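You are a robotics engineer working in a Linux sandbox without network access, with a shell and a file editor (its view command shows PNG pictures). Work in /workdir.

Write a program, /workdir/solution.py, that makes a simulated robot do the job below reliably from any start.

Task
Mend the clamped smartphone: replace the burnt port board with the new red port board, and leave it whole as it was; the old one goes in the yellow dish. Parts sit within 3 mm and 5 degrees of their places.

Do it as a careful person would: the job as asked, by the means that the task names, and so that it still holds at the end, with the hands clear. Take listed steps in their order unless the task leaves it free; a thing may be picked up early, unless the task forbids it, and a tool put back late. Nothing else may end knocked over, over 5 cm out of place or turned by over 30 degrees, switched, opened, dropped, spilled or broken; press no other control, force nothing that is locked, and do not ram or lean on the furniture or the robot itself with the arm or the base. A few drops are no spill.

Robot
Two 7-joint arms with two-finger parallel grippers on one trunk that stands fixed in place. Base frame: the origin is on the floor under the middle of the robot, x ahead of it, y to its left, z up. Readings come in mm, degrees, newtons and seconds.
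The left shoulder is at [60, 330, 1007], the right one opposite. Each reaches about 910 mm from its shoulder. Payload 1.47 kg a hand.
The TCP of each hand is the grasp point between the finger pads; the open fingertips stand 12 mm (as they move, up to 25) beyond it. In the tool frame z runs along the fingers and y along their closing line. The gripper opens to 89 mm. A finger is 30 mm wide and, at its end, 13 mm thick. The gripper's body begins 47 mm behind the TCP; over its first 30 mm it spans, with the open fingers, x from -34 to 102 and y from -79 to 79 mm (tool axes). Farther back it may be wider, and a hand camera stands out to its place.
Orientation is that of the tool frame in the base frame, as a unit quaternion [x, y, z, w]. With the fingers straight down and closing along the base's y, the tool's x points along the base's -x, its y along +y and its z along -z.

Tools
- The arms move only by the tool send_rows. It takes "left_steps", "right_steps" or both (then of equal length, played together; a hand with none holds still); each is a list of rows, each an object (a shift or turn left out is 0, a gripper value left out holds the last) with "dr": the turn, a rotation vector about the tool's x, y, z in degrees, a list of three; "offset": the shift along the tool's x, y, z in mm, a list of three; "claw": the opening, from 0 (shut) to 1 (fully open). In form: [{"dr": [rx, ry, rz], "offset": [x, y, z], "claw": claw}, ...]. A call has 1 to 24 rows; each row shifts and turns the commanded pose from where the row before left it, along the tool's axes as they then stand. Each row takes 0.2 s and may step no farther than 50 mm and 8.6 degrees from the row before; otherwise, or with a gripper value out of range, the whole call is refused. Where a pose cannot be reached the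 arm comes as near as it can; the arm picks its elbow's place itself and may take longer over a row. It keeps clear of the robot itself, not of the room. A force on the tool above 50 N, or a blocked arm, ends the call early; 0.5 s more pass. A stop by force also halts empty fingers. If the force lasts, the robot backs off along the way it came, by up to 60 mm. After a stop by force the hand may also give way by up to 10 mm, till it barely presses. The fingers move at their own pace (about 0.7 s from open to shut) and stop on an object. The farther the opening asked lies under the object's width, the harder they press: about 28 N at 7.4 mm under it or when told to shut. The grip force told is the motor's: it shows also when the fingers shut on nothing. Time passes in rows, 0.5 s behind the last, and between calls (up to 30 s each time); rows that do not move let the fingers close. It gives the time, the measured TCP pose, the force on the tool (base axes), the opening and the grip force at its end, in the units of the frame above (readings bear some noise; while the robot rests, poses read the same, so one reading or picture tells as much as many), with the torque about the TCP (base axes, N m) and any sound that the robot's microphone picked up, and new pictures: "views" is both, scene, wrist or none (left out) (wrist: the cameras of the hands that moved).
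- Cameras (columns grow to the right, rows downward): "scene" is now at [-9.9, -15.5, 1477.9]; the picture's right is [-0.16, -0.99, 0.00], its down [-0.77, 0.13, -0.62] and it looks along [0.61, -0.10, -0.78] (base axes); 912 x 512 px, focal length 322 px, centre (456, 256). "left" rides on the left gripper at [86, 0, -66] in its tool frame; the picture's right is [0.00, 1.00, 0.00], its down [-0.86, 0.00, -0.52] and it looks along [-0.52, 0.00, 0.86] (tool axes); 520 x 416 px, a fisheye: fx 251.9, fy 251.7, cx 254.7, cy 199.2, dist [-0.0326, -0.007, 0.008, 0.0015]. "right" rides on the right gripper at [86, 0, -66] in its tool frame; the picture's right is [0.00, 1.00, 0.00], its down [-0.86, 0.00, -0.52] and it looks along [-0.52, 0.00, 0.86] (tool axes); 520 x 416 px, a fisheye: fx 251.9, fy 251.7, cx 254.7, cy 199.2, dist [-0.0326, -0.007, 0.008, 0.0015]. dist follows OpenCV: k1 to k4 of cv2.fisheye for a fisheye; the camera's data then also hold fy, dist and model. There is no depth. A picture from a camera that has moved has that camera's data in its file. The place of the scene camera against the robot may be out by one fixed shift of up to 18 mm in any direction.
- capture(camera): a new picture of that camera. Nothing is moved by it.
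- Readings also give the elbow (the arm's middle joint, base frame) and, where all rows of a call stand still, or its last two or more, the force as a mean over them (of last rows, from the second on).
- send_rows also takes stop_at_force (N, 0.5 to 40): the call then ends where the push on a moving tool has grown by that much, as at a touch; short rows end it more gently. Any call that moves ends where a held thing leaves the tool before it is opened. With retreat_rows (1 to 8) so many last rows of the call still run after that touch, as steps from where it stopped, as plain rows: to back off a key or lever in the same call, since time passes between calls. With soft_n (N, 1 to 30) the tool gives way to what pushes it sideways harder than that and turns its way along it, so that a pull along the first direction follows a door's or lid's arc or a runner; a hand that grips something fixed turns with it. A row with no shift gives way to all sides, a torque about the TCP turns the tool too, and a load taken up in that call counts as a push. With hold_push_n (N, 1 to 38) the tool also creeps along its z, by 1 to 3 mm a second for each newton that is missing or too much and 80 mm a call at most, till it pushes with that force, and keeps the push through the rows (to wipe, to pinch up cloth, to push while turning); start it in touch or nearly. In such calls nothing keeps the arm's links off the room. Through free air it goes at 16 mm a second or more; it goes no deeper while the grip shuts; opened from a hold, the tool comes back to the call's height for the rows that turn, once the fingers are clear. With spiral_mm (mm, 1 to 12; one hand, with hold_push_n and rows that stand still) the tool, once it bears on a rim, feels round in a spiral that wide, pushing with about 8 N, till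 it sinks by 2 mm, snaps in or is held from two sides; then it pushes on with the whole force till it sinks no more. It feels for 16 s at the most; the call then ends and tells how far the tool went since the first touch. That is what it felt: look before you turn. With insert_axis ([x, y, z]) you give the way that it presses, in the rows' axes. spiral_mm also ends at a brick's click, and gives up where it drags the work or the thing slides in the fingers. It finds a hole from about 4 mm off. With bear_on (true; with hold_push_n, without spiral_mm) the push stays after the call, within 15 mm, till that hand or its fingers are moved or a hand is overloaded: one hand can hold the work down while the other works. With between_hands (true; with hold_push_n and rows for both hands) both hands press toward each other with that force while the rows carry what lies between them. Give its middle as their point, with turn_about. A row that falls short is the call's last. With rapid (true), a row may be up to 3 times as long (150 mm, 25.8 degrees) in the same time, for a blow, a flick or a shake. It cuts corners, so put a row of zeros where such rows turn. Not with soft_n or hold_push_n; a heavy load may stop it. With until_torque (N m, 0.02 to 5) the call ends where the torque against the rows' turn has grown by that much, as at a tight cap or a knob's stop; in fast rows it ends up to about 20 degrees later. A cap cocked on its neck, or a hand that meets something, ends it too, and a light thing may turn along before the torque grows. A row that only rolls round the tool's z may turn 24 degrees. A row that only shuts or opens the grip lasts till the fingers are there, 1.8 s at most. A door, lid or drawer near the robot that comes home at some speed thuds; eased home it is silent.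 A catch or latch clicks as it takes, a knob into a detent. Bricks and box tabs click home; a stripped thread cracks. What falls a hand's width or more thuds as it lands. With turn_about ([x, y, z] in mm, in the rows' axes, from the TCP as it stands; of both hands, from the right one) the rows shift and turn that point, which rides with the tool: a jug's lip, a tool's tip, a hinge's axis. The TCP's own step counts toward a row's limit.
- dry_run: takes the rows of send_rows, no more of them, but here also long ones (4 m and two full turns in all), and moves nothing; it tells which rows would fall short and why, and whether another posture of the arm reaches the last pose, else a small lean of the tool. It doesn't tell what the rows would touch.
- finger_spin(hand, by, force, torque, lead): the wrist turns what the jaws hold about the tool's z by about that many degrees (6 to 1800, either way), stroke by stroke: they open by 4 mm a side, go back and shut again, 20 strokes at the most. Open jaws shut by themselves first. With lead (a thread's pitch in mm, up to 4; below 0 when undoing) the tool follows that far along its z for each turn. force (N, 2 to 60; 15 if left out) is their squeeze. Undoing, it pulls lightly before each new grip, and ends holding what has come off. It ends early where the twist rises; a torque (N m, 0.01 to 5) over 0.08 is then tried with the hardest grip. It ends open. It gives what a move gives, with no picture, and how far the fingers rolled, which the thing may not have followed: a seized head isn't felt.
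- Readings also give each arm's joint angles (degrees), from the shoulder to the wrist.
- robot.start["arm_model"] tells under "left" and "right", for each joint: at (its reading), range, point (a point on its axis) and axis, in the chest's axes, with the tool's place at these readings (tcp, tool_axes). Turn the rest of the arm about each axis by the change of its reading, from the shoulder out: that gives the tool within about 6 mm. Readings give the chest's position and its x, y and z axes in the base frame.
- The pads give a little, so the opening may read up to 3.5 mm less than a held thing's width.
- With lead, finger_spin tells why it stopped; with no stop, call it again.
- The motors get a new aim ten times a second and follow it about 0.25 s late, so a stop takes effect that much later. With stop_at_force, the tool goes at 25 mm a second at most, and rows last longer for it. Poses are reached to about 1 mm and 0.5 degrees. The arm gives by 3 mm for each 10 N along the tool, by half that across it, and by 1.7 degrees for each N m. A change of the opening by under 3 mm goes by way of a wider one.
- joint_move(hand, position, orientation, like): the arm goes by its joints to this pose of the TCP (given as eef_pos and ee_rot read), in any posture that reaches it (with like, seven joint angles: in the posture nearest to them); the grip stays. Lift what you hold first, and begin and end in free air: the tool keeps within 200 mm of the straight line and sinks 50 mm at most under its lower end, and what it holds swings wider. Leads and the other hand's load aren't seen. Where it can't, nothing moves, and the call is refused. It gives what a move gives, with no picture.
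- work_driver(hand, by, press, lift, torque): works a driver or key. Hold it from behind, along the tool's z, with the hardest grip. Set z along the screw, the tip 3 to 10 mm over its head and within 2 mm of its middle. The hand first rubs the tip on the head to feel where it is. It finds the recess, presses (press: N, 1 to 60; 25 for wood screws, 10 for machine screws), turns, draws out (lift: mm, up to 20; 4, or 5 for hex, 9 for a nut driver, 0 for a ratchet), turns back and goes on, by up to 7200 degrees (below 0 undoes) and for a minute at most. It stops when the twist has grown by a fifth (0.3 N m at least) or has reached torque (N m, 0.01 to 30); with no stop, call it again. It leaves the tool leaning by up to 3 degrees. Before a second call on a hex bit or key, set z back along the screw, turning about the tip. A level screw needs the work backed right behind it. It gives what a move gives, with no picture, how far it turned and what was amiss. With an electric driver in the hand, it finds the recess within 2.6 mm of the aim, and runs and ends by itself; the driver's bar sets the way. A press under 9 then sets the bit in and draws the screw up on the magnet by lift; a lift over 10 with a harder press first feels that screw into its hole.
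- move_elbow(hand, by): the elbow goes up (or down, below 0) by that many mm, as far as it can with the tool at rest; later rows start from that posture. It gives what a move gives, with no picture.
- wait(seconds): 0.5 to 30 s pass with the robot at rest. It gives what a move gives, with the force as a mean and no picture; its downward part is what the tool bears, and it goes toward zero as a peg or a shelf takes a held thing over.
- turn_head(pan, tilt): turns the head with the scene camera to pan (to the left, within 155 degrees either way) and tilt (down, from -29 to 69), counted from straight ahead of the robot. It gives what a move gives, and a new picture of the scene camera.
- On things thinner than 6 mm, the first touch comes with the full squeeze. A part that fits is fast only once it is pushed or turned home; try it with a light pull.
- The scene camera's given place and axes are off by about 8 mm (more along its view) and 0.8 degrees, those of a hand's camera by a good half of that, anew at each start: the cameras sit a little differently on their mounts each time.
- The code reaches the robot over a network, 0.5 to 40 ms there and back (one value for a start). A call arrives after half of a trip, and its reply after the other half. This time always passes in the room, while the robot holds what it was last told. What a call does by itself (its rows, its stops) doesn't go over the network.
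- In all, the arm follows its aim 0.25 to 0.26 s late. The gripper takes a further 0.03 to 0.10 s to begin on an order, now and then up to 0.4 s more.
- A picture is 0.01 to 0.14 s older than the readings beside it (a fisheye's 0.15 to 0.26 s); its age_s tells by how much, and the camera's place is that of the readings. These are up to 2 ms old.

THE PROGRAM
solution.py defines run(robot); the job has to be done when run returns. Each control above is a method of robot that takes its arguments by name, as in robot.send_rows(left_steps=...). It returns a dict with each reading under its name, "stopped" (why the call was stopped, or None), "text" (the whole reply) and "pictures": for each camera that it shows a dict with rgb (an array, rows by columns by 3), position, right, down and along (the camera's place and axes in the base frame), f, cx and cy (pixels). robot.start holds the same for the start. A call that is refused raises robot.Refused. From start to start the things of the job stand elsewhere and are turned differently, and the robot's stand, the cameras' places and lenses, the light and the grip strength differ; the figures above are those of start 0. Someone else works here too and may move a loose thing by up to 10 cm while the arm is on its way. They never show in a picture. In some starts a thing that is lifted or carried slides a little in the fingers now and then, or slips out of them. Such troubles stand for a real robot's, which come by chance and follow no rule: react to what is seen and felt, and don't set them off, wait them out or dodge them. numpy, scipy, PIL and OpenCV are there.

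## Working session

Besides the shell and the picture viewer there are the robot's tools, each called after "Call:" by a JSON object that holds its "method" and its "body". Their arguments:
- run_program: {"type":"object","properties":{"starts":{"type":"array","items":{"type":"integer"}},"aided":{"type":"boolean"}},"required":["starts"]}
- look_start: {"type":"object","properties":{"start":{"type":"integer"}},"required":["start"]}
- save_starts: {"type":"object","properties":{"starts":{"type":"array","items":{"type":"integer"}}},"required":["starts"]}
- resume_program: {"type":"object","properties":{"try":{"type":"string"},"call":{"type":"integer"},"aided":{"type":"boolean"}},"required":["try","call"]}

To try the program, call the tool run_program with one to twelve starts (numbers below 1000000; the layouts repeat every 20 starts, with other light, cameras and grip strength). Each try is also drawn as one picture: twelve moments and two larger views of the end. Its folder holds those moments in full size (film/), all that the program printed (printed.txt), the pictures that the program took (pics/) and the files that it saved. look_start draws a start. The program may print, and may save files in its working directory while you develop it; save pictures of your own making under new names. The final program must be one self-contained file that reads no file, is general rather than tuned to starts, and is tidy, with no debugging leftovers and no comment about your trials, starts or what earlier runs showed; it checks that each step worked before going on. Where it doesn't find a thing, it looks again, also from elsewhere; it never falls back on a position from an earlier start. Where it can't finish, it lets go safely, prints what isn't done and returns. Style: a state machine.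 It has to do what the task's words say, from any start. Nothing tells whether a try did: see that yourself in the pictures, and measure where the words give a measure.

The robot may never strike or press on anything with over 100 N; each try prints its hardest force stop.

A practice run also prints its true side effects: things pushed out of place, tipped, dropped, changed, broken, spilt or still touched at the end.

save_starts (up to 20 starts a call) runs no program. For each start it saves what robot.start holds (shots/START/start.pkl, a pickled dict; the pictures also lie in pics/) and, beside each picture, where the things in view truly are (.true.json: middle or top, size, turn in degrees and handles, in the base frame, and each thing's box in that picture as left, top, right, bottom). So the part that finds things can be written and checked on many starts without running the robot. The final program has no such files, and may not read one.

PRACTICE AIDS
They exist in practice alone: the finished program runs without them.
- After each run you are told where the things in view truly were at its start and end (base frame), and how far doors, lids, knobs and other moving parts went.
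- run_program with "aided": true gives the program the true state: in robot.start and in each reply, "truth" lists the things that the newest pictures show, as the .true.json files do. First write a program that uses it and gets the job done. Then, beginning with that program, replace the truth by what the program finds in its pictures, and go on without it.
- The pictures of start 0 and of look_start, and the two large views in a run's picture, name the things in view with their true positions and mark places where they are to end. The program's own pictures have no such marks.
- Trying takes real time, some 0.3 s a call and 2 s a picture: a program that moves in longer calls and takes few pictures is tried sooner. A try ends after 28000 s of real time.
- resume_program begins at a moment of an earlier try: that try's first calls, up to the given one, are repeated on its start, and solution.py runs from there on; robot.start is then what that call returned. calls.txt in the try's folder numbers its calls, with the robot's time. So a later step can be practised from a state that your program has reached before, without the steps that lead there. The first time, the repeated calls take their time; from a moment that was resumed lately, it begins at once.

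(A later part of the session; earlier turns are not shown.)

Call:
{"method": "run_program", "body": {"starts": [300,301,302,303,304,305,306,307,308,309,310,311]}}

```text
start 300: the program ran to its end; ended at 484 s after 379 calls; force stops 0; side effects: none; picture: runs/054_start300/film.png
truly, at the start (base frame, mm): red port board middle [578.0, -41.0, 794.0], turned -26.0 degrees; back shell middle [495.0, 43.0, 807.0], turned -45.0 degrees; yellow dish top [651.0, -134.0, 784.0], turned -45.0 degrees; board rest middle [578.0, -41.0, 786.0], turned -26.0 degrees; yellow dish middle [651.0, -134.0, 791.0], turned -45.0 degrees; felt cleaning pad middle [587.0, 220.0, 788.0]
truly, at the end (base frame, mm): back shell middle [495.0, 43.0, 807.0], turned -45.0 degrees; burnt port board middle [653.0, -133.0, 786.0], turned -36.0 degrees; yellow dish top [650.0, -134.0, 784.0], turned -45.0 degrees; board rest middle [578.0, -41.0, 786.0], turned -26.0 degrees; yellow dish middle [650.0, -134.0, 791.0], turned -45.0 degrees; white parts tray middle [693.0, 128.0, 790.0], turned -45.0 degrees; felt cleaning pad middle [587.0, 220.0, 788.0]; tweezer leg middle [756.0, 71.0, 784.0], turned to -0.0 degrees (shut 0.0, open 4.0); precision screwdriver middle [831.0, 47.0, 788.0], turned 39.0 degrees; charging board middle [845.0, -59.0, 788.0], turned -37.0 degrees; fitted battery middle [877.0, -16.0, 788.0], turned -37.0 degrees; red scrap tray middle [799.0, 262.0, 800.0], turned -45.0 degrees; open phone middle [884.0, -7.0, 787.0], turned -37.0 degrees
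truly, parts that move: tweezer leg turns from 0 (shut) to 4 (open) degrees: -0 at the start, -0 to -0 on the way, -0 at the end
The back shell left the fingers.
The phone is mended and the burnt board lies in the dish.

start 301: the program ran to its end; ended at 439 s after 334 calls; force stops 0; side effects: none; picture: runs/054_start301/film.png
truly, at the start (base frame, mm): red port board middle [711.0, 97.0, 794.0], turned -64.0 degrees; back shell middle [601.0, 149.0, 807.0], turned -45.0 degrees; yellow dish top [757.0, -28.0, 784.0], turned -45.0 degrees; felt cleaning pad middle [693.0, 326.0, 788.0]; board rest middle [711.0, 97.0, 786.0], turned -64.0 degrees
truly, at the end (base frame, mm): back shell middle [601.0, 149.0, 807.0], turned -45.0 degrees; burnt port board middle [757.0, -27.0, 786.0], turned -26.0 degrees; yellow dish top [756.0, -28.0, 784.0], turned -45.0 degrees; board rest middle [711.0, 97.0, 786.0], turned -64.0 degrees; felt cleaning pad middle [693.0, 326.0, 788.0]; white parts tray middle [799.0, 234.0, 790.0], turned -45.0 degrees; yellow dish middle [756.0, -28.0, 791.0], turned -45.0 degrees; tweezer leg middle [862.0, 177.0, 784.0], turned to -0.0 degrees (shut 0.0, open 4.0); precision screwdriver middle [937.0, 153.0, 788.0], turned 39.0 degrees; charging board middle [951.0, 48.0, 788.0], turned -37.0 degrees; red scrap tray middle [905.0, 368.0, 800.0], turned -45.0 degrees; fitted battery middle [983.0, 90.0, 788.0], turned -37.0 degrees
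truly, parts that move: tweezer leg turns from 0 (shut) to 4 (open) degrees: -0 at the start, -0 to -0 on the way, -0 at the end; left brown drawer slides from 0 (shut) to 340 (open) mm: 0 at the start, 0 to 0 on the way, 0 at the end
The phone is mended and the burnt board lies in the dish.

start 302: the program ran to its end; ended at 483 s after 369 calls; force stops 0; side effects: none; picture: runs/054_start302/film.png
truly, at the start (base frame, mm): red port board middle [578.0, -45.0, 794.0], turned -45.0 degrees; back shell middle [530.0, 78.0, 807.0], turned -45.0 degrees; yellow dish top [686.0, -99.0, 784.0], turned -45.0 degrees; board rest middle [578.0, -45.0, 786.0], turned -45.0 degrees; yellow dish middle [686.0, -99.0, 791.0], turned -45.0 degrees; felt cleaning pad middle [622.0, 255.0, 788.0]
truly, at the end (base frame, mm): back shell middle [530.0, 78.0, 807.0], turned -45.0 degrees; burnt port board middle [687.0, -98.0, 786.0], turned -33.0 degrees; yellow dish top [685.0, -98.0, 784.0], turned -45.0 degrees; board rest middle [578.0, -45.0, 786.0], turned -45.0 degrees; felt cleaning pad middle [622.0, 255.0, 788.0]; white parts tray middle [728.0, 163.0, 790.0], turned -45.0 degrees; yellow dish middle [685.0, -98.0, 791.0], turned -45.0 degrees; steel tweezers middle [804.0, 116.0, 784.0], turned 50.0 degrees; tweezer leg middle [791.0, 106.0, 784.0], turned to -0.0 degrees (shut 0.0, open 4.0); precision screwdriver middle [867.0, 82.0, 788.0], turned 39.0 degrees; charging board middle [880.0, -23.0, 788.0], turned -37.0 degrees; fitted battery middle [912.0, 19.0, 788.0], turned -37.0 degrees; red scrap tray middle [834.0, 297.0, 800.0], turned -45.0 degrees; open phone middle [919.0, 28.0, 787.0], turned -37.0 degrees
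truly, parts that move: tweezer leg turns from 0 (shut) to 4 (open) degrees: -0 at the start, -0 to -0 on the way, -0 at the end; left brown drawer slides from 0 (shut) to 340 (open) mm: 0 at the start, 0 to 0 on the way, 0 at the end
The back shell left the fingers.
The battery left the fingers.
The phone is mended and the burnt board lies in the dish.

start 303: the program ran to its end; ended at 427 s after 326 calls; force stops 0; side effects: none; picture: runs/054_start303/film.png
truly, at the start (base frame, mm): red port board middle [596.0, 56.0, 794.0], turned -17.0 degrees; back shell middle [530.0, 148.0, 807.0], turned -45.0 degrees; yellow dish top [686.0, -28.0, 784.0], turned -45.0 degrees; board rest middle [596.0, 56.0, 786.0], turned -17.0 degrees; felt cleaning pad middle [622.0, 325.0, 788.0]; yellow dish middle [686.0, -28.0, 791.0], turned -45.0 degrees; white parts tray middle [728.0, 233.0, 790.0], turned -45.0 degrees
truly, at the end (base frame, mm): back shell middle [530.0, 148.0, 807.0], turned -45.0 degrees; burnt port board middle [686.0, -28.0, 786.0], turned -28.0 degrees; yellow dish top [686.0, -28.0, 784.0], turned -45.0 degrees; board rest middle [596.0, 56.0, 786.0], turned -17.0 degrees; white parts tray middle [728.0, 233.0, 790.0], turned -45.0 degrees; yellow dish middle [686.0, -28.0, 791.0], turned -45.0 degrees; felt cleaning pad middle [622.0, 325.0, 788.0]; tweezer leg middle [791.0, 177.0, 784.0], turned to -0.0 degrees (shut 0.0, open 4.0); precision screwdriver middle [867.0, 153.0, 788.0], turned 39.0 degrees; charging board middle [880.0, 47.0, 788.0], turned -37.0 degrees; fitted battery middle [912.0, 90.0, 788.0], turned -37.0 degrees; open phone middle [919.0, 99.0, 787.0], turned -37.0 degrees; red scrap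 tray middle [834.0, 368.0, 800.0], turned -45.0 degrees; rubber work mat middle [958.0, 67.0, 781.0], turned -45.0 degrees
truly, parts that move: tweezer leg turns from 0 (shut) to 4 (open) degrees: -0 at the start, -0 to -0 on the way, -0 at the end
The phone is mended and the burnt board lies in the dish.

start 304: the program ran to its end; ended at 424 s after 317 calls; force stops 0; side effects: none; picture: runs/054_start304/film.png
truly, at the start (base frame, mm): red port board middle [648.0, 29.0, 794.0], turned -36.0 degrees; back shell middle [601.0, 149.0, 807.0], turned -45.0 degrees; yellow dish top [757.0, -28.0, 784.0], turned -45.0 degrees; board rest middle [648.0, 29.0, 786.0], turned -36.0 degrees; felt cleaning pad middle [693.0, 326.0, 788.0]
truly, at the end (base frame, mm): back shell middle [601.0, 149.0, 807.0], turned -45.0 degrees; burnt port board middle [758.0, -28.0, 786.0], turned -25.0 degrees; yellow dish top [756.0, -28.0, 784.0], turned -45.0 degrees; board rest middle [648.0, 29.0, 786.0], turned -36.0 degrees; felt cleaning pad middle [693.0, 326.0, 788.0]; white parts tray middle [799.0, 234.0, 790.0], turned -45.0 degrees; yellow dish middle [756.0, -28.0, 791.0], turned -45.0 degrees; steel tweezers middle [874.0, 187.0, 784.0], turned 50.0 degrees; tweezer leg middle [862.0, 177.0, 784.0], turned to -0.0 degrees (shut 0.0, open 4.0); precision screwdriver middle [937.0, 153.0, 788.0], turned 39.0 degrees; charging board middle [951.0, 48.0, 788.0], turned -37.0 degrees; red scrap tray middle [905.0, 368.0, 800.0], turned -45.0 degrees; fitted battery middle [983.0, 90.0, 788.0], turned -37.0 degrees
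truly, parts that move: tweezer leg turns from 0 (shut) to 4 (open) degrees: -0 at the start, -0 to -0 on the way, -0 at the end; left brown drawer slides from 0 (shut) to 340 (open) mm: 0 at the start, 0 to 0 on the way, 0 at the end
The phone is mended and the burnt board lies in the dish.

start 305: the program ran to its end; ended at 422 s after 324 calls; force stops 0; side effects: none; picture: runs/054_start305/film.png
truly, at the start (base frame, mm): red port board middle [580.0, -6.0, 794.0], turned -27.0 degrees; back shell middle [495.0, 43.0, 807.0], turned -45.0 degrees; yellow dish top [651.0, -134.0, 784.0], turned -45.0 degrees; felt cleaning pad middle [587.0, 220.0, 788.0]; board rest middle [580.0, -6.0, 786.0], turned -27.0 degrees; yellow dish middle [651.0, -134.0, 791.0], turned -45.0 degrees; white parts tray middle [693.0, 128.0, 790.0], turned -45.0 degrees; steel tweezers middle [768.0, 81.0, 784.0], turned 50.0 degrees; tweezer leg middle [756.0, 71.0, 784.0], turned to -0.0 degrees (shut 0.0, open 4.0)
truly, at the end (base frame, mm): back shell middle [495.0, 43.0, 807.0], turned -45.0 degrees; burnt port board middle [651.0, -132.0, 786.0], turned -37.0 degrees; yellow dish top [650.0, -133.0, 784.0], turned -45.0 degrees; board rest middle [580.0, -6.0, 786.0], turned -27.0 degrees; yellow dish middle [650.0, -133.0, 791.0], turned -45.0 degrees; white parts tray middle [693.0, 128.0, 790.0], turned -45.0 degrees; felt cleaning pad middle [587.0, 220.0, 788.0]; precision screwdriver middle [831.0, 47.0, 788.0], turned 39.0 degrees; charging board middle [845.0, -59.0, 788.0], turned -37.0 degrees; fitted battery middle [877.0, -16.0, 788.0], turned -37.0 degrees; red scrap tray middle [799.0, 262.0, 800.0], turned -45.0 degrees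; open phone middle [884.0, -7.0, 787.0], turned -37.0 degrees
truly, parts that move: tweezer leg turns from 0 (shut) to 4 (open) degrees: -0 at the start, -0 to -0 on the way, -0 at the end; left brown drawer slides from 0 (shut) to 340 (open) mm: 0 at the start, 0 to 0 on the way, 0 at the end
The phone is mended and the burnt board lies in the dish.

start 306: the program ran to its end; ended at 444 s after 343 calls; force stops 0; side effects: none; picture: runs/054_start306/film.png
truly, at the start (base frame, mm): red port board middle [533.0, -52.0, 794.0], turned -23.0 degrees; back shell middle [495.0, 43.0, 807.0], turned -45.0 degrees; yellow dish top [651.0, -134.0, 784.0], turned -45.0 degrees; board rest middle [533.0, -52.0, 786.0], turned -23.0 degrees; felt cleaning pad middle [587.0, 220.0, 788.0]; yellow dish middle [651.0, -134.0, 791.0], turned -45.0 degrees; white parts tray middle [693.0, 128.0, 790.0], turned -45.0 degrees
truly, at the end (base frame, mm): back shell middle [495.0, 43.0, 807.0], turned -45.0 degrees; burnt port board middle [652.0, -134.0, 786.0], turned -36.0 degrees; yellow dish top [649.0, -135.0, 784.0], turned -45.0 degrees; board rest middle [533.0, -52.0, 786.0], turned -23.0 degrees; yellow dish middle [649.0, -135.0, 791.0], turned -45.0 degrees; white parts tray middle [693.0, 128.0, 790.0], turned -45.0 degrees; felt cleaning pad middle [587.0, 220.0, 788.0]; tweezer leg middle [756.0, 71.0, 784.0], turned to -0.0 degrees (shut 0.0, open 4.0); charging board middle [845.0, -59.0, 788.0], turned -37.0 degrees; fitted battery middle [877.0, -16.0, 788.0], turned -37.0 degrees; red scrap tray middle [799.0, 262.0, 800.0], turned -45.0 degrees; open phone middle [884.0, -7.0, 787.0], turned -37.0 degrees
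truly, parts that move: tweezer leg turns from 0 (shut) to 4 (open) degrees: -0 at the start, -0 to -0 on the way, -0 at the end; left brown drawer slides from 0 (shut) to 340 (open) mm: 0 at the start, 0 to 0 on the way, 0 at the end
The back shell left the fingers.
The phone is mended and the burnt board lies in the dish.

start 307: the program ran to its end; ended at 487 s after 377 calls; force stops 0; side effects: none; picture: runs/054_start307/film.png
truly, at the start (base frame, mm): red port board middle [552.0, 43.0, 794.0], turned -28.0 degrees; back shell middle [495.0, 113.0, 807.0], turned -45.0 degrees; yellow dish top [651.0, -63.0, 784.0], turned -45.0 degrees; felt cleaning pad middle [587.0, 290.0, 788.0]; board rest middle [552.0, 43.0, 786.0], turned -28.0 degrees; white parts tray middle [693.0, 198.0, 790.0], turned -45.0 degrees; yellow dish middle [651.0, -63.0, 791.0], turned -45.0 degrees
truly, at the end (base frame, mm): back shell middle [495.0, 113.0, 807.0], turned -45.0 degrees; burnt port board middle [650.0, -64.0, 786.0], turned -32.0 degrees; yellow dish top [651.0, -63.0, 784.0], turned -45.0 degrees; board rest middle [552.0, 43.0, 786.0], turned -28.0 degrees; yellow dish middle [651.0, -63.0, 791.0], turned -45.0 degrees; white parts tray middle [693.0, 198.0, 790.0], turned -45.0 degrees; tweezer leg middle [756.0, 141.0, 784.0], turned to -0.0 degrees (shut 0.0, open 4.0); felt cleaning pad middle [587.0, 290.0, 788.0]; precision screwdriver middle [831.0, 118.0, 788.0], turned 39.0 degrees; charging board middle [845.0, 12.0, 788.0], turned -37.0 degrees; fitted battery middle [877.0, 55.0, 788.0], turned -37.0 degrees; open phone middle [884.0, 64.0, 787.0], turned -37.0 degrees; red scrap tray middle [799.0, 333.0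, 800.0], turned -45.0 degrees; rubber work mat middle [923.0, 32.0, 781.0], turned -45.0 degrees
truly, parts that move: tweezer leg turns from 0 (shut) to 4 (open) degrees: -0 at the start, -0 to -0 on the way, -0 at the end; left brown drawer slides from 0 (shut) to 340 (open) mm: 0 at the start, 0 to 0 on the way, 0 at the end
The phone is mended and the burnt board lies in the dish.

start 308: the program ran to its end; ended at 413 s after 315 calls; force stops 0; side effects: none; picture: runs/054_start308/film.png
truly, at the start (base frame, mm): red port board middle [564.0, 18.0, 794.0], turned -55.0 degrees; back shell middle [495.0, 113.0, 807.0], turned -45.0 degrees; yellow dish top [651.0, -64.0, 784.0], turned -45.0 degrees; felt cleaning pad middle [587.0, 290.0, 788.0]; white parts tray middle [693.0, 198.0, 790.0], turned -45.0 degrees; board rest middle [564.0, 18.0, 786.0], turned -55.0 degrees; tweezer leg middle [756.0, 141.0, 784.0], turned to -0.0 degrees (shut 0.0, open 4.0); steel tweezers middle [768.0, 151.0, 784.0], turned 50.0 degrees; red scrap tray middle [799.0, 332.0, 800.0], turned -45.0 degrees; yellow dish middle [651.0, -64.0, 791.0], turned -45.0 degrees
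truly, at the end (base frame, mm): back shell middle [495.0, 113.0, 807.0], turned -45.0 degrees; burnt port board middle [651.0, -63.0, 786.0], turned -32.0 degrees; yellow dish top [651.0, -64.0, 784.0], turned -45.0 degrees; board rest middle [564.0, 18.0, 786.0], turned -55.0 degrees; yellow dish middle [651.0, -64.0, 791.0], turned -45.0 degrees; white parts tray middle [693.0, 198.0, 790.0], turned -45.0 degrees; tweezer leg middle [756.0, 141.0, 784.0], turned to -0.0 degrees (shut 0.0, open 4.0); felt cleaning pad middle [587.0, 290.0, 788.0]; precision screwdriver middle [831.0, 117.0, 788.0], turned 39.0 degrees; charging board middle [845.0, 12.0, 788.0], turned -37.0 degrees; fitted battery middle [877.0, 54.0, 788.0], turned -37.0 degrees; open phone middle [884.0, 64.0, 787.0], turned -37.0 degrees; red scrap tray middle [799.0, 332.0, 800.0], turned -45.0 degrees; rubber work mat middle [923.0, 32.0, 781.0], turned -45.0 degrees
truly, parts that move: tweezer leg turns from 0 (shut) to 4 (open) degrees: -0 at the start, -0 to -0 on the way, -0 at the end
The phone is mended and the burnt board lies in the dish.

start 309: the program ran to its end; ended at 608 s after 399 calls; force stops 0; side effects: none; picture: runs/054_start309/film.png
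truly, at the start (base frame, mm): red port board middle [647.0, 14.0, 794.0], turned -23.0 degrees; back shell middle [530.0, 78.0, 807.0], turned -45.0 degrees; yellow dish top [686.0, -99.0, 784.0], turned -45.0 degrees; yellow dish middle [686.0, -99.0, 791.0], turned -45.0 degrees; board rest middle [647.0, 14.0, 786.0], turned -23.0 degrees; felt cleaning pad middle [622.0, 255.0, 788.0]
truly, at the end (base frame, mm): back shell middle [530.0, 78.0, 807.0], turned -45.0 degrees; burnt port board middle [685.0, -100.0, 786.0], turned -32.0 degrees; yellow dish top [686.0, -99.0, 784.0], turned -45.0 degrees; board rest middle [647.0, 14.0, 786.0], turned -23.0 degrees; felt cleaning pad middle [622.0, 255.0, 788.0]; white parts tray middle [728.0, 163.0, 790.0], turned -45.0 degrees; yellow dish middle [686.0, -99.0, 791.0], turned -45.0 degrees; steel tweezers middle [804.0, 116.0, 784.0], turned 50.0 degrees; tweezer leg middle [791.0, 106.0, 784.0], turned to -0.0 degrees (shut 0.0, open 4.0); precision screwdriver middle [867.0, 82.0, 788.0], turned 39.0 degrees; charging board middle [880.0, -23.0, 788.0], turned -37.0 degrees; fitted battery middle [912.0, 19.0, 788.0], turned -37.0 degrees; red scrap tray middle [834.0, 297.0, 800.0], turned -45.0 degrees; open phone middle [919.0, 29.0, 787.0], turned -37.0 degrees
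truly, parts that move: tweezer leg turns from 0 (shut) to 4 (open) degrees: -0 at the start, -0 to -0 on the way, -0 at the end; left brown drawer slides from 0 (shut) to 340 (open) mm: 0 at the start, 0 to 0 on the way, 0 at the end
The red port board left the fingers.
The phone is mended and the burnt board lies in the dish.

start 310: the program ran to its end; ended at 458 s after 355 calls; force stops 0; side effects: none; picture: runs/054_start310/film.png
truly, at the start (base frame, mm): red port board middle [550.0, 23.0, 794.0], turned -35.0 degrees; back shell middle [495.0, 113.0, 807.0], turned -45.0 degrees; yellow dish top [651.0, -64.0, 784.0], turned -45.0 degrees; felt cleaning pad middle [587.0, 290.0, 788.0]; board rest middle [550.0, 23.0, 786.0], turned -35.0 degrees; yellow dish middle [651.0, -64.0, 791.0], turned -45.0 degrees; white parts tray middle [693.0, 198.0, 790.0], turned -45.0 degrees
truly, at the end (base frame, mm): back shell middle [495.0, 113.0, 807.0], turned -45.0 degrees; burnt port board middle [651.0, -63.0, 786.0], turned -32.0 degrees; yellow dish top [651.0, -64.0, 784.0], turned -45.0 degrees; board rest middle [550.0, 23.0, 786.0], turned -35.0 degrees; yellow dish middle [651.0, -64.0, 791.0], turned -45.0 degrees; white parts tray middle [693.0, 198.0, 790.0], turned -45.0 degrees; felt cleaning pad middle [587.0, 290.0, 788.0]; precision screwdriver middle [831.0, 117.0, 788.0], turned 39.0 degrees; charging board middle [845.0, 12.0, 788.0], turned -37.0 degrees; fitted battery middle [877.0, 54.0, 788.0], turned -37.0 degrees; open phone middle [884.0, 64.0, 787.0], turned -37.0 degrees; red scrap tray middle [799.0, 332.0, 800.0], turned -45.0 degrees; rubber work mat middle [923.0, 32.0, 781.0], turned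 -45.0 degrees
truly, parts that move: tweezer leg turns from 0 (shut) to 4 (open) degrees: -0 at the start, -0 to -0 on the way, -0 at the end
The phone is mended and the burnt board lies in the dish.

start 311: the program ran to its end; ended at 507 s after 386 calls; force stops 0; side effects: none; picture: runs/054_start311/film.png
truly, at the start (base frame, mm): red port board middle [637.0, 58.0, 794.0], turned -17.0 degrees; back shell middle [566.0, 113.0, 807.0], turned -45.0 degrees; yellow dish top [721.0, -63.0, 784.0], turned -45.0 degrees; felt cleaning pad middle [657.0, 290.0, 788.0]
truly, at the end (base frame, mm): back shell middle [566.0, 113.0, 807.0], turned -45.0 degrees; burnt port board middle [723.0, -63.0, 786.0], turned -29.0 degrees; yellow dish top [721.0, -63.0, 784.0], turned -45.0 degrees; board rest middle [637.0, 58.0, 786.0], turned -17.0 degrees; felt cleaning pad middle [657.0, 290.0, 788.0]; white parts tray middle [764.0, 198.0, 790.0], turned -45.0 degrees; yellow dish middle [721.0, -63.0, 791.0], turned -45.0 degrees; steel tweezers middle [839.0, 151.0, 784.0], turned 50.0 degrees; tweezer leg middle [826.0, 142.0, 784.0], turned to -0.0 degrees (shut 0.0, open 4.0); precision screwdriver middle [902.0, 118.0, 788.0], turned 39.0 degrees; charging board middle [916.0, 12.0, 788.0], turned -37.0 degrees; red scrap tray middle [870.0, 333.0, 800.0], turned -45.0 degrees; fitted battery middle [948.0, 55.0, 788.0], turned -37.0 degrees; open phone middle [955.0, 64.0, 787.0], turned -37.0 degrees
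truly, parts that move: tweezer leg turns from 0 (shut) to 4 (open) degrees: -0 at the start, -0 to -0 on the way, -0 at the end; left brown drawer slides from 0 (shut) to 340 (open) mm: 0 at the start, 0 to 0 on the way, 0 at the end
The phone is mended and the burnt board lies in the dish.
```

```bash
cd /workdir; cmp solution.py runs/054_start300/solution.py && echo "solution.py is the program of run 054"; cp solution.py final_v2.py; cp -r src src_v2; python3 dev/verify.py 054
```

```text
solution.py is the program of run 054
054_start300 | board 1.3mm -0.0d | speaker 0.2mm +0.7d | battery 0.1mm +0.4d | aerial 0.3mm -0.4d
054_start301 | board 0.3mm -0.4d | speaker 0.2mm -0.1d | battery 0.2mm +0.2d | aerial 0.0mm +0.1d
054_start302 | board 1.4mm -0.1d | speaker 0.0mm +0.0d | battery 0.0mm -0.0d | aerial 0.4mm -0.2d
054_start303 | board 1.3mm +0.2d | speaker 0.1mm -0.0d | battery 0.1mm +0.1d | aerial 0.3mm -0.6d
054_start304 | board 1.4mm -0.0d | speaker 0.3mm -0.4d | battery 0.3mm +0.2d | aerial 0.1mm -0.3d
054_start305 | board 1.2mm -0.1d | speaker 0.2mm -0.3d | battery 0.1mm -0.2d | aerial 0.3mm -0.8d
054_start306 | board 1.4mm +0.5d | speaker 0.2mm +0.4d | battery 0.2mm +0.1d | aerial 0.3mm +0.0d
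054_start307 | board 0.7mm -0.3d | speaker 0.3mm +0.0d | battery 0.3mm +0.6d | aerial 0.3mm -0.0d
054_start308 | board 1.1mm +1.0d | speaker 0.4mm +0.3d | battery 0.2mm -0.2d | aerial 0.4mm -0.2d
054_start309 | board 1.2mm +0.2d | speaker 0.4mm +0.6d | battery 0.4mm -0.2d | aerial 0.2mm -0.2d
054_start310 | board 1.4mm -0.4d | speaker 0.5mm +0.7d | battery 0.5mm +0.1d | aerial 1.0mm -0.4d
054_start311 | board 1.2mm -1.6d | speaker 0.5mm +0.3d | battery 0.2mm +0.5d | aerial 0.2mm -0.3d
```

View /workdir/pics/verify.png

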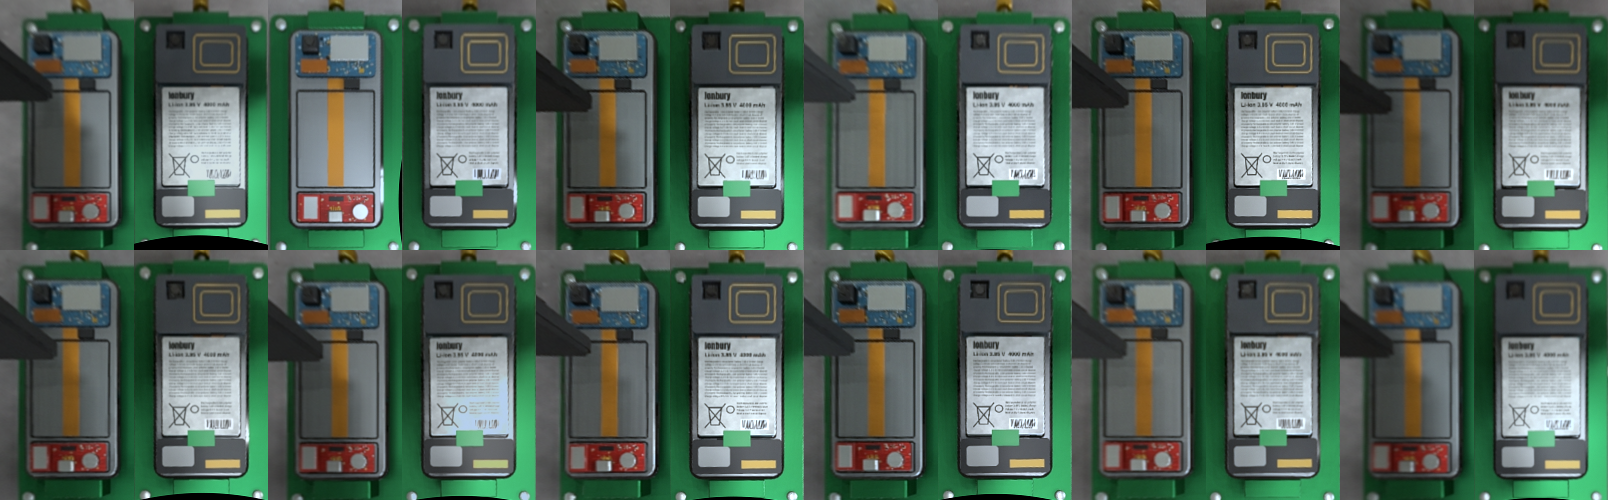

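View /workdir/runs/054_start309/film.png

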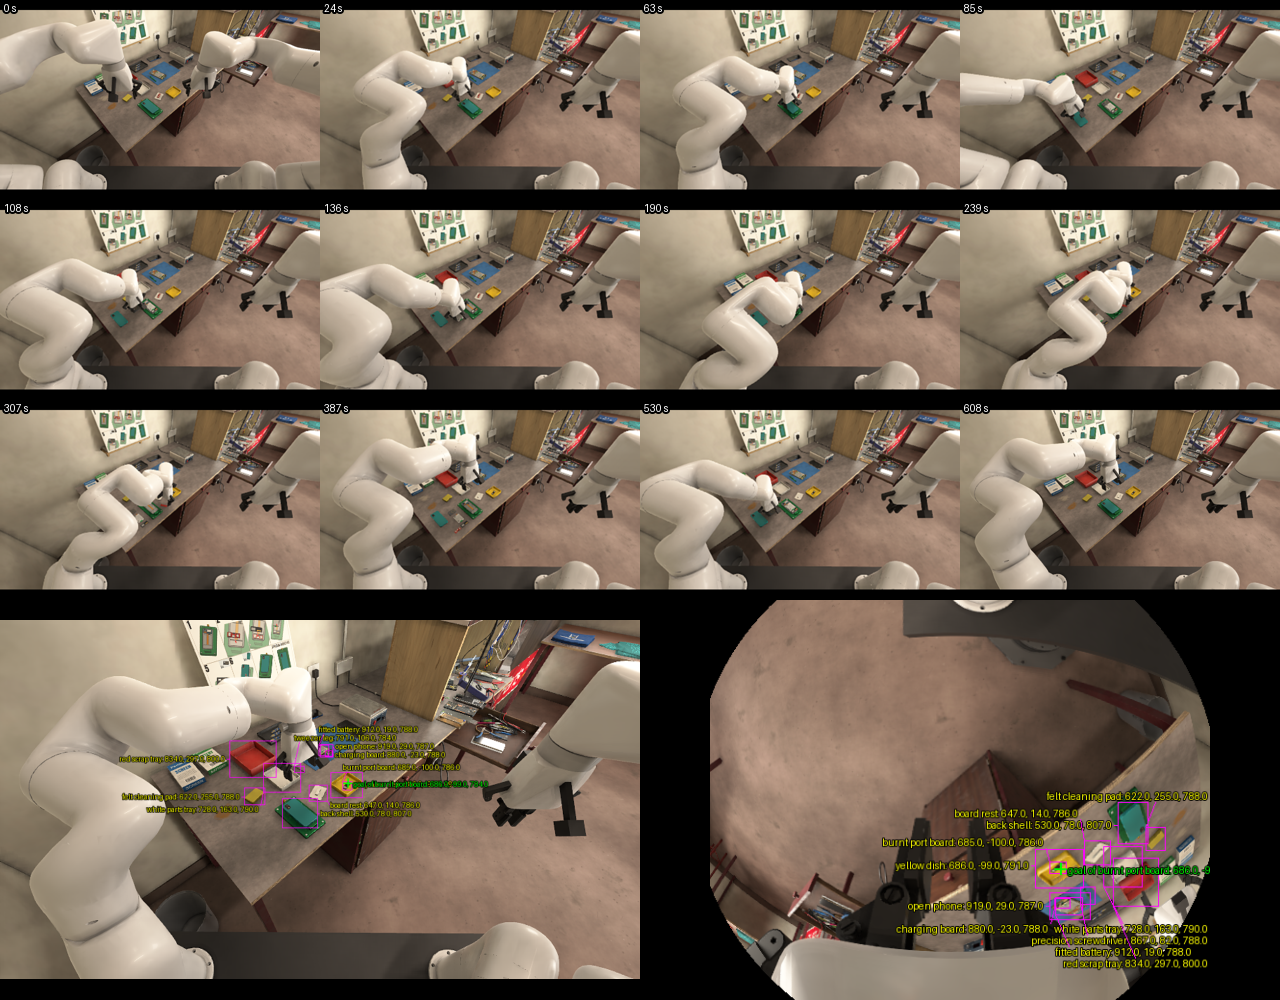

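Call:
{"method": "run_program", "body": {"starts": [312,313,314,315,316,317,318,319]}}

```text
start 312: the program ran to its end; ended at 420 s after 326 calls; force stops 0; side effects: none; picture: runs/055_start312/film.png
truly, at the start (base frame, mm): red port board middle [604.0, -26.0, 794.0], turned -47.0 degrees; back shell middle [530.0, 78.0, 807.0], turned -45.0 degrees; yellow dish top [686.0, -99.0, 784.0], turned -45.0 degrees; board rest middle [604.0, -26.0, 786.0], turned -47.0 degrees; felt cleaning pad middle [622.0, 255.0, 788.0]; yellow dish middle [686.0, -99.0, 791.0], turned -45.0 degrees; white parts tray middle [728.0, 163.0, 790.0], turned -45.0 degrees
truly, at the end (base frame, mm): back shell middle [530.0, 78.0, 807.0], turned -45.0 degrees; burnt port board middle [687.0, -99.0, 786.0], turned -32.0 degrees; yellow dish top [685.0, -99.0, 784.0], turned -45.0 degrees; board rest middle [604.0, -26.0, 786.0], turned -47.0 degrees; felt cleaning pad middle [622.0, 255.0, 788.0]; white parts tray middle [728.0, 163.0, 790.0], turned -45.0 degrees; yellow dish middle [685.0, -99.0, 791.0], turned -45.0 degrees; tweezer leg middle [791.0, 106.0, 784.0], turned to -0.0 degrees (shut 0.0, open 4.0); precision screwdriver middle [867.0, 82.0, 788.0], turned 39.0 degrees; charging board middle [880.0, -23.0, 788.0], turned -37.0 degrees; fitted battery middle [912.0, 19.0, 788.0], turned -37.0 degrees; red scrap tray middle [834.0, 297.0, 800.0], turned -45.0 degrees; open phone middle [919.0, 28.0, 787.0], turned -37.0 degrees
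truly, parts that move: tweezer leg turns from 0 (shut) to 4 (open) degrees: -0 at the start, -0 to -0 on the way, -0 at the end; left brown drawer slides from 0 (shut) to 340 (open) mm: 0 at the start, 0 to 0 on the way, 0 at the end
The phone is mended and the burnt board lies in the dish.

start 313: the program ran to its end; ended at 434 s after 334 calls; force stops 0; side effects: none; picture: runs/055_start313/film.png
truly, at the start (base frame, mm): red port board middle [626.0, 66.0, 794.0], turned -62.0 degrees; back shell middle [530.0, 149.0, 807.0], turned -45.0 degrees; yellow dish top [686.0, -28.0, 784.0], turned -45.0 degrees; felt cleaning pad middle [622.0, 326.0, 788.0]; white parts tray middle [728.0, 234.0, 790.0], turned -45.0 degrees; board rest middle [626.0, 66.0, 786.0], turned -62.0 degrees; yellow dish middle [686.0, -28.0, 791.0], turned -45.0 degrees
truly, at the end (base frame, mm): back shell middle [530.0, 149.0, 807.0], turned -45.0 degrees; burnt port board middle [686.0, -28.0, 786.0], turned -28.0 degrees; yellow dish top [686.0, -28.0, 784.0], turned -45.0 degrees; board rest middle [626.0, 66.0, 786.0], turned -62.0 degrees; white parts tray middle [728.0, 234.0, 790.0], turned -45.0 degrees; yellow dish middle [686.0, -28.0, 791.0], turned -45.0 degrees; felt cleaning pad middle [622.0, 326.0, 788.0]; steel tweezers middle [804.0, 187.0, 784.0], turned 50.0 degrees; tweezer leg middle [791.0, 177.0, 784.0], turned to -0.0 degrees (shut 0.0, open 4.0); precision screwdriver middle [867.0, 153.0, 788.0], turned 39.0 degrees; charging board middle [880.0, 48.0, 788.0], turned -37.0 degrees; fitted battery middle [912.0, 90.0, 788.0], turned -37.0 degrees; open phone middle [919.0, 99.0, 787.0], turned -37.0 degrees; red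 scrap tray middle [834.0, 368.0, 800.0], turned -45.0 degrees; rubber work mat middle [958.0, 68.0, 781.0], turned -45.0 degrees
truly, parts that move: tweezer leg turns from 0 (shut) to 4 (open) degrees: -0 at the start, -0 to -0 on the way, -0 at the end
The phone is mended and the burnt board lies in the dish.

start 314: the program ran to its end; ended at 406 s after 310 calls; force stops 0; side effects: none; picture: runs/055_start314/film.png
truly, at the start (base frame, mm): red port board middle [548.0, -67.0, 794.0], turned -77.0 degrees; back shell middle [495.0, 42.0, 807.0], turned -45.0 degrees; yellow dish top [651.0, -134.0, 784.0], turned -45.0 degrees; board rest middle [548.0, -67.0, 786.0], turned -77.0 degrees; felt cleaning pad middle [587.0, 219.0, 788.0]; yellow dish middle [651.0, -134.0, 791.0], turned -45.0 degrees
truly, at the end (base frame, mm): back shell middle [495.0, 42.0, 807.0], turned -45.0 degrees; burnt port board middle [652.0, -134.0, 786.0], turned -36.0 degrees; yellow dish top [650.0, -134.0, 784.0], turned -45.0 degrees; board rest middle [548.0, -67.0, 786.0], turned -77.0 degrees; white parts tray middle [693.0, 127.0, 790.0], turned -45.0 degrees; yellow dish middle [650.0, -134.0, 791.0], turned -45.0 degrees; felt cleaning pad middle [587.0, 219.0, 788.0]; precision screwdriver middle [831.0, 46.0, 788.0], turned 39.0 degrees; charging board middle [845.0, -59.0, 788.0], turned -37.0 degrees; fitted battery middle [877.0, -16.0, 788.0], turned -37.0 degrees; red scrap tray middle [799.0, 262.0, 800.0], turned -45.0 degrees; open phone middle [884.0, -7.0, 787.0], turned -37.0 degrees
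truly, parts that move: tweezer leg turns from 0 (shut) to 4 (open) degrees: -0 at the start, -0 to -0 on the way, -0 at the end; left brown drawer slides from 0 (shut) to 340 (open) mm: 0 at the start, 0 to 0 on the way, 0 at the end
The phone is mended and the burnt board lies in the dish.

start 315: the program ran to its end; ended at 520 s after 376 calls; force stops 0; side effects: none; picture: runs/055_start315/film.png
truly, at the start (base frame, mm): red port board middle [646.0, 41.0, 794.0], turned -23.0 degrees; back shell middle [566.0, 113.0, 807.0], turned -45.0 degrees; yellow dish top [721.0, -63.0, 784.0], turned -45.0 degrees; felt cleaning pad middle [657.0, 290.0, 788.0]; board rest middle [646.0, 41.0, 786.0], turned -23.0 degrees
truly, at the end (base frame, mm): back shell middle [566.0, 113.0, 807.0], turned -45.0 degrees; burnt port board middle [722.0, -62.0, 786.0], turned -29.0 degrees; yellow dish top [722.0, -63.0, 784.0], turned -45.0 degrees; board rest middle [646.0, 41.0, 786.0], turned -23.0 degrees; felt cleaning pad middle [657.0, 290.0, 788.0]; white parts tray middle [764.0, 198.0, 790.0], turned -45.0 degrees; yellow dish middle [722.0, -63.0, 791.0], turned -45.0 degrees; steel tweezers middle [839.0, 151.0, 784.0], turned 50.0 degrees; tweezer leg middle [826.0, 142.0, 784.0], turned to -0.0 degrees (shut 0.0, open 4.0); precision screwdriver middle [902.0, 118.0, 788.0], turned 39.0 degrees; charging board middle [916.0, 12.0, 788.0], turned -37.0 degrees; red scrap tray middle [870.0, 333.0, 800.0], turned -45.0 degrees; fitted battery middle [948.0, 55.0, 788.0], turned -37.0 degrees; open phone middle [955.0, 64.0, 787.0], turned -37.0 degrees
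truly, parts that move: tweezer leg turns from 0 (shut) to 4 (open) degrees: -0 at the start, -0 to -0 on the way, -0 at the end; left brown drawer slides from 0 (shut) to 340 (open) mm: 0 at the start, 0 to 0 on the way, 0 at the end
The burnt port board left the fingers.
The burnt port board left the fingers.
The phone is mended and the burnt board lies in the dish.

start 316: the program ran to its end; ended at 518 s after 405 calls; force stops 0; side effects: none; picture: runs/055_start316/film.png
truly, at the start (base frame, mm): red port board middle [553.0, -10.0, 794.0], turned -40.0 degrees; back shell middle [495.0, 113.0, 807.0], turned -45.0 degrees; yellow dish top [651.0, -63.0, 784.0], turned -45.0 degrees; board rest middle [553.0, -10.0, 786.0], turned -40.0 degrees; yellow dish middle [651.0, -63.0, 791.0], turned -45.0 degrees; felt cleaning pad middle [587.0, 290.0, 788.0]; white parts tray middle [693.0, 198.0, 790.0], turned -45.0 degrees
truly, at the end (base frame, mm): back shell middle [495.0, 113.0, 807.0], turned -45.0 degrees; burnt port board middle [651.0, -63.0, 786.0], turned -32.0 degrees; yellow dish top [651.0, -63.0, 784.0], turned -45.0 degrees; board rest middle [553.0, -11.0, 786.0], turned -41.0 degrees; yellow dish middle [651.0, -63.0, 791.0], turned -45.0 degrees; white parts tray middle [693.0, 198.0, 790.0], turned -45.0 degrees; felt cleaning pad middle [587.0, 290.0, 788.0]; precision screwdriver middle [831.0, 118.0, 788.0], turned 39.0 degrees; charging board middle [845.0, 12.0, 788.0], turned -37.0 degrees; fitted battery middle [877.0, 55.0, 788.0], turned -37.0 degrees; open phone middle [884.0, 64.0, 787.0], turned -37.0 degrees; red scrap tray middle [799.0, 333.0, 800.0], turned -45.0 degrees; rubber work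 mat middle [923.0, 32.0, 781.0], turned -45.0 degrees
truly, parts that move: tweezer leg turns from 0 (shut) to 4 (open) degrees: -0 at the start, -0 to -0 on the way, -0 at the end; left brown drawer slides from 0 (shut) to 340 (open) mm: 0 at the start, 0 to 0 on the way, 0 at the end
The speaker left the fingers.
The red port board left the fingers.
The phone is mended and the burnt board lies in the dish.

start 317: the program ran to its end; ended at 500 s after 377 calls; force stops 0; side effects: none; picture: runs/055_start317/film.png
truly, at the start (base frame, mm): red port board middle [511.0, -30.0, 794.0], turned -40.0 degrees; back shell middle [460.0, 78.0, 807.0], turned -45.0 degrees; yellow dish top [615.0, -99.0, 784.0], turned -45.0 degrees; felt cleaning pad middle [552.0, 255.0, 788.0]; white parts tray middle [658.0, 163.0, 790.0], turned -45.0 degrees; board rest middle [511.0, -30.0, 786.0], turned -40.0 degrees; steel tweezers middle [733.0, 116.0, 784.0], turned 50.0 degrees; tweezer leg middle [720.0, 106.0, 784.0], turned to -0.0 degrees (shut 0.0, open 4.0); yellow dish middle [615.0, -99.0, 791.0], turned -45.0 degrees; red scrap tray middle [764.0, 297.0, 800.0], turned -45.0 degrees
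truly, at the end (base frame, mm): back shell middle [460.0, 78.0, 807.0], turned -45.0 degrees; burnt port board middle [616.0, -99.0, 786.0], turned -36.0 degrees; yellow dish top [615.0, -99.0, 784.0], turned -45.0 degrees; board rest middle [511.0, -30.0, 786.0], turned -40.0 degrees; yellow dish middle [615.0, -99.0, 791.0], turned -45.0 degrees; white parts tray middle [658.0, 163.0, 790.0], turned -45.0 degrees; tweezer leg middle [720.0, 106.0, 784.0], turned to -0.0 degrees (shut 0.0, open 4.0); felt cleaning pad middle [552.0, 255.0, 788.0]; precision screwdriver middle [796.0, 82.0, 788.0], turned 39.0 degrees; charging board middle [810.0, -23.0, 788.0], turned -37.0 degrees; fitted battery middle [842.0, 19.0, 788.0], turned -37.0 degrees; open phone middle [849.0, 28.0, 787.0], turned -37.0 degrees; red scrap tray middle [764.0, 297.0, 800.0], turned -45.0 degrees; rubber work mat middle [887.0, -4.0, 781.0], turned -45.0 degrees
truly, parts that move: tweezer leg turns from 0 (shut) to 4 (open) degrees: -0 at the start, -0 to -0 on the way, -0 at the end
The battery left the fingers.
The phone is mended and the burnt board lies in the dish.

start 318: the program ran to its end; ended at 439 s after 332 calls; force stops 0; side effects: none; picture: runs/055_start318/film.png
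truly, at the start (base frame, mm): red port board middle [640.0, 3.0, 794.0], turned -41.0 degrees; back shell middle [566.0, 113.0, 807.0], turned -45.0 degrees; yellow dish top [721.0, -63.0, 784.0], turned -45.0 degrees; board rest middle [640.0, 3.0, 786.0], turned -41.0 degrees; yellow dish middle [721.0, -63.0, 791.0], turned -45.0 degrees; felt cleaning pad middle [657.0, 290.0, 788.0]
truly, at the end (base frame, mm): back shell middle [566.0, 113.0, 807.0], turned -45.0 degrees; burnt port board middle [720.0, -64.0, 786.0], turned -29.0 degrees; yellow dish top [720.0, -64.0, 784.0], turned -45.0 degrees; board rest middle [640.0, 3.0, 786.0], turned -41.0 degrees; felt cleaning pad middle [657.0, 290.0, 788.0]; white parts tray middle [764.0, 198.0, 790.0], turned -45.0 degrees; yellow dish middle [720.0, -64.0, 791.0], turned -45.0 degrees; tweezer leg middle [826.0, 142.0, 784.0], turned to -0.0 degrees (shut 0.0, open 4.0); precision screwdriver middle [902.0, 118.0, 788.0], turned 39.0 degrees; charging board middle [916.0, 12.0, 788.0], turned -37.0 degrees; red scrap tray middle [870.0, 333.0, 800.0], turned -45.0 degrees; fitted battery middle [948.0, 55.0, 788.0], turned -37.0 degrees; open phone middle [955.0, 64.0, 787.0], turned -37.0 degrees
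truly, parts that move: tweezer leg turns from 0 (shut) to 4 (open) degrees: -0 at the start, -0 to -0 on the way, -0 at the end; left brown drawer slides from 0 (shut) to 340 (open) mm: 0 at the start, 0 to 0 on the way, 0 at the end
The phone is mended and the burnt board lies in the dish.

start 319: the program ran to its end; ended at 408 s after 318 calls; force stops 0; side effects: none; picture: runs/055_start319/film.png
truly, at the start (base frame, mm): red port board middle [508.0, -2.0, 794.0], turned -63.0 degrees; back shell middle [460.0, 78.0, 807.0], turned -45.0 degrees; yellow dish top [615.0, -99.0, 784.0], turned -45.0 degrees; felt cleaning pad middle [552.0, 255.0, 788.0]; board rest middle [508.0, -2.0, 786.0], turned -63.0 degrees; yellow dish middle [615.0, -99.0, 791.0], turned -45.0 degrees; white parts tray middle [658.0, 163.0, 790.0], turned -45.0 degrees; steel tweezers middle [733.0, 116.0, 784.0], turned 50.0 degrees; tweezer leg middle [720.0, 106.0, 784.0], turned to -0.0 degrees (shut 0.0, open 4.0)
truly, at the end (base frame, mm): back shell middle [460.0, 78.0, 807.0], turned -45.0 degrees; burnt port board middle [615.0, -99.0, 786.0], turned -36.0 degrees; yellow dish top [615.0, -99.0, 784.0], turned -45.0 degrees; board rest middle [508.0, -2.0, 786.0], turned -63.0 degrees; yellow dish middle [615.0, -99.0, 791.0], turned -45.0 degrees; white parts tray middle [658.0, 163.0, 790.0], turned -45.0 degrees; tweezer leg middle [720.0, 106.0, 784.0], turned to -0.0 degrees (shut 0.0, open 4.0); felt cleaning pad middle [552.0, 255.0, 788.0]; precision screwdriver middle [796.0, 82.0, 788.0], turned 39.0 degrees; charging board middle [810.0, -23.0, 788.0], turned -37.0 degrees; fitted battery middle [842.0, 19.0, 788.0], turned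 -37.0 degrees; open phone middle [849.0, 28.0, 787.0], turned -37.0 degrees; red scrap tray middle [764.0, 297.0, 800.0], turned -45.0 degrees; rubber work mat middle [887.0, -4.0, 781.0], turned -45.0 degrees
truly, parts that move: tweezer leg turns from 0 (shut) to 4 (open) degrees: -0 at the start, -0 to -0 on the way, -0 at the end; left brown drawer slides from 0 (shut) to 340 (open) mm: 0 at the start, 0 to 0 on the way, 0 at the end
The phone is mended and the burnt board lies in the dish.
```

```bash
cd /workdir; cmp solution.py runs/055_start319/solution.py && cmp solution.py runs/054_start300/solution.py && echo "same file in 054 and 055"; python3 dev/verify.py 055; echo; grep -c "left the fingers" runs/05[45]_*/printed.txt | grep -v ":0"; echo; grep -n "open(\|truth\|pickle\|imwrite\|_say\|INJECT" solution.py; grep -n "^ *#" solution.py | grep -v -- "-----"; awk 'length>120' solution.py | wc -l
```

```text
same file in 054 and 055
055_start312 | board 1.8mm -0.1d | speaker 0.2mm +0.3d | battery 0.1mm +0.5d | aerial 0.2mm -0.4d
055_start313 | board 1.2mm +0.5d | speaker 0.4mm -0.2d | battery 0.4mm +0.3d | aerial 1.2mm -0.6d
055_start314 | board 1.2mm -0.3d | speaker 0.2mm -0.4d | battery 0.3mm +0.1d | aerial 0.5mm -0.6d
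055_start315 | board 1.5mm +0.6d | speaker 1.5mm +0.1d | battery 1.7mm +0.0d | aerial 2.3mm -0.1d
055_start316 | board 0.9mm -0.6d | speaker 0.2mm +0.1d | battery 0.1mm +0.3d | aerial 0.3mm +0.2d
055_start317 | board 0.1mm +0.1d | speaker 0.1mm -0.2d | battery 0.2mm +0.2d | aerial 0.1mm -1.0d
055_start318 | board 1.5mm +0.0d | speaker 0.3mm +0.1d | battery 0.2mm +0.3d | aerial 0.3mm -0.0d
055_start319 | board 1.2mm +0.4d | speaker 0.1mm +0.3d | battery 0.0mm +0.3d | aerial 0.1mm -0.2d

runs/054_start300/printed.txt:1
runs/054_start302/printed.txt:2
runs/054_start306/printed.txt:1
runs/054_start309/printed.txt:1
runs/055_start315/printed.txt:2
runs/055_start316/printed.txt:2
runs/055_start317/printed.txt:1

0
```

View /workdir/pics/verify.png

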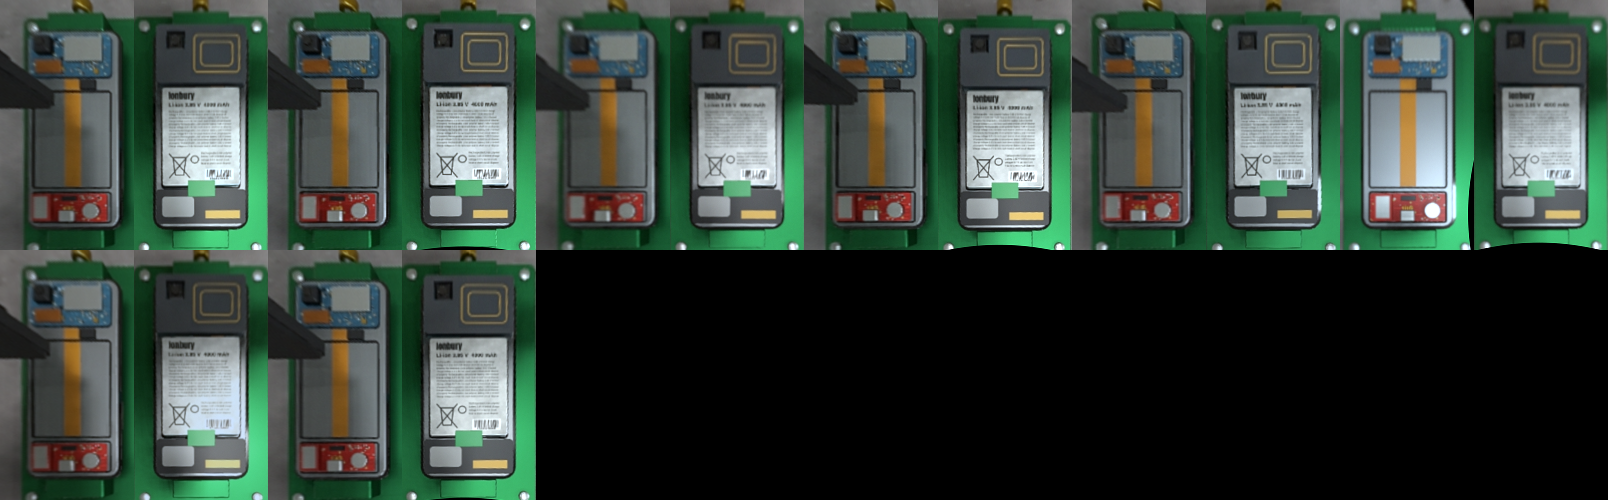

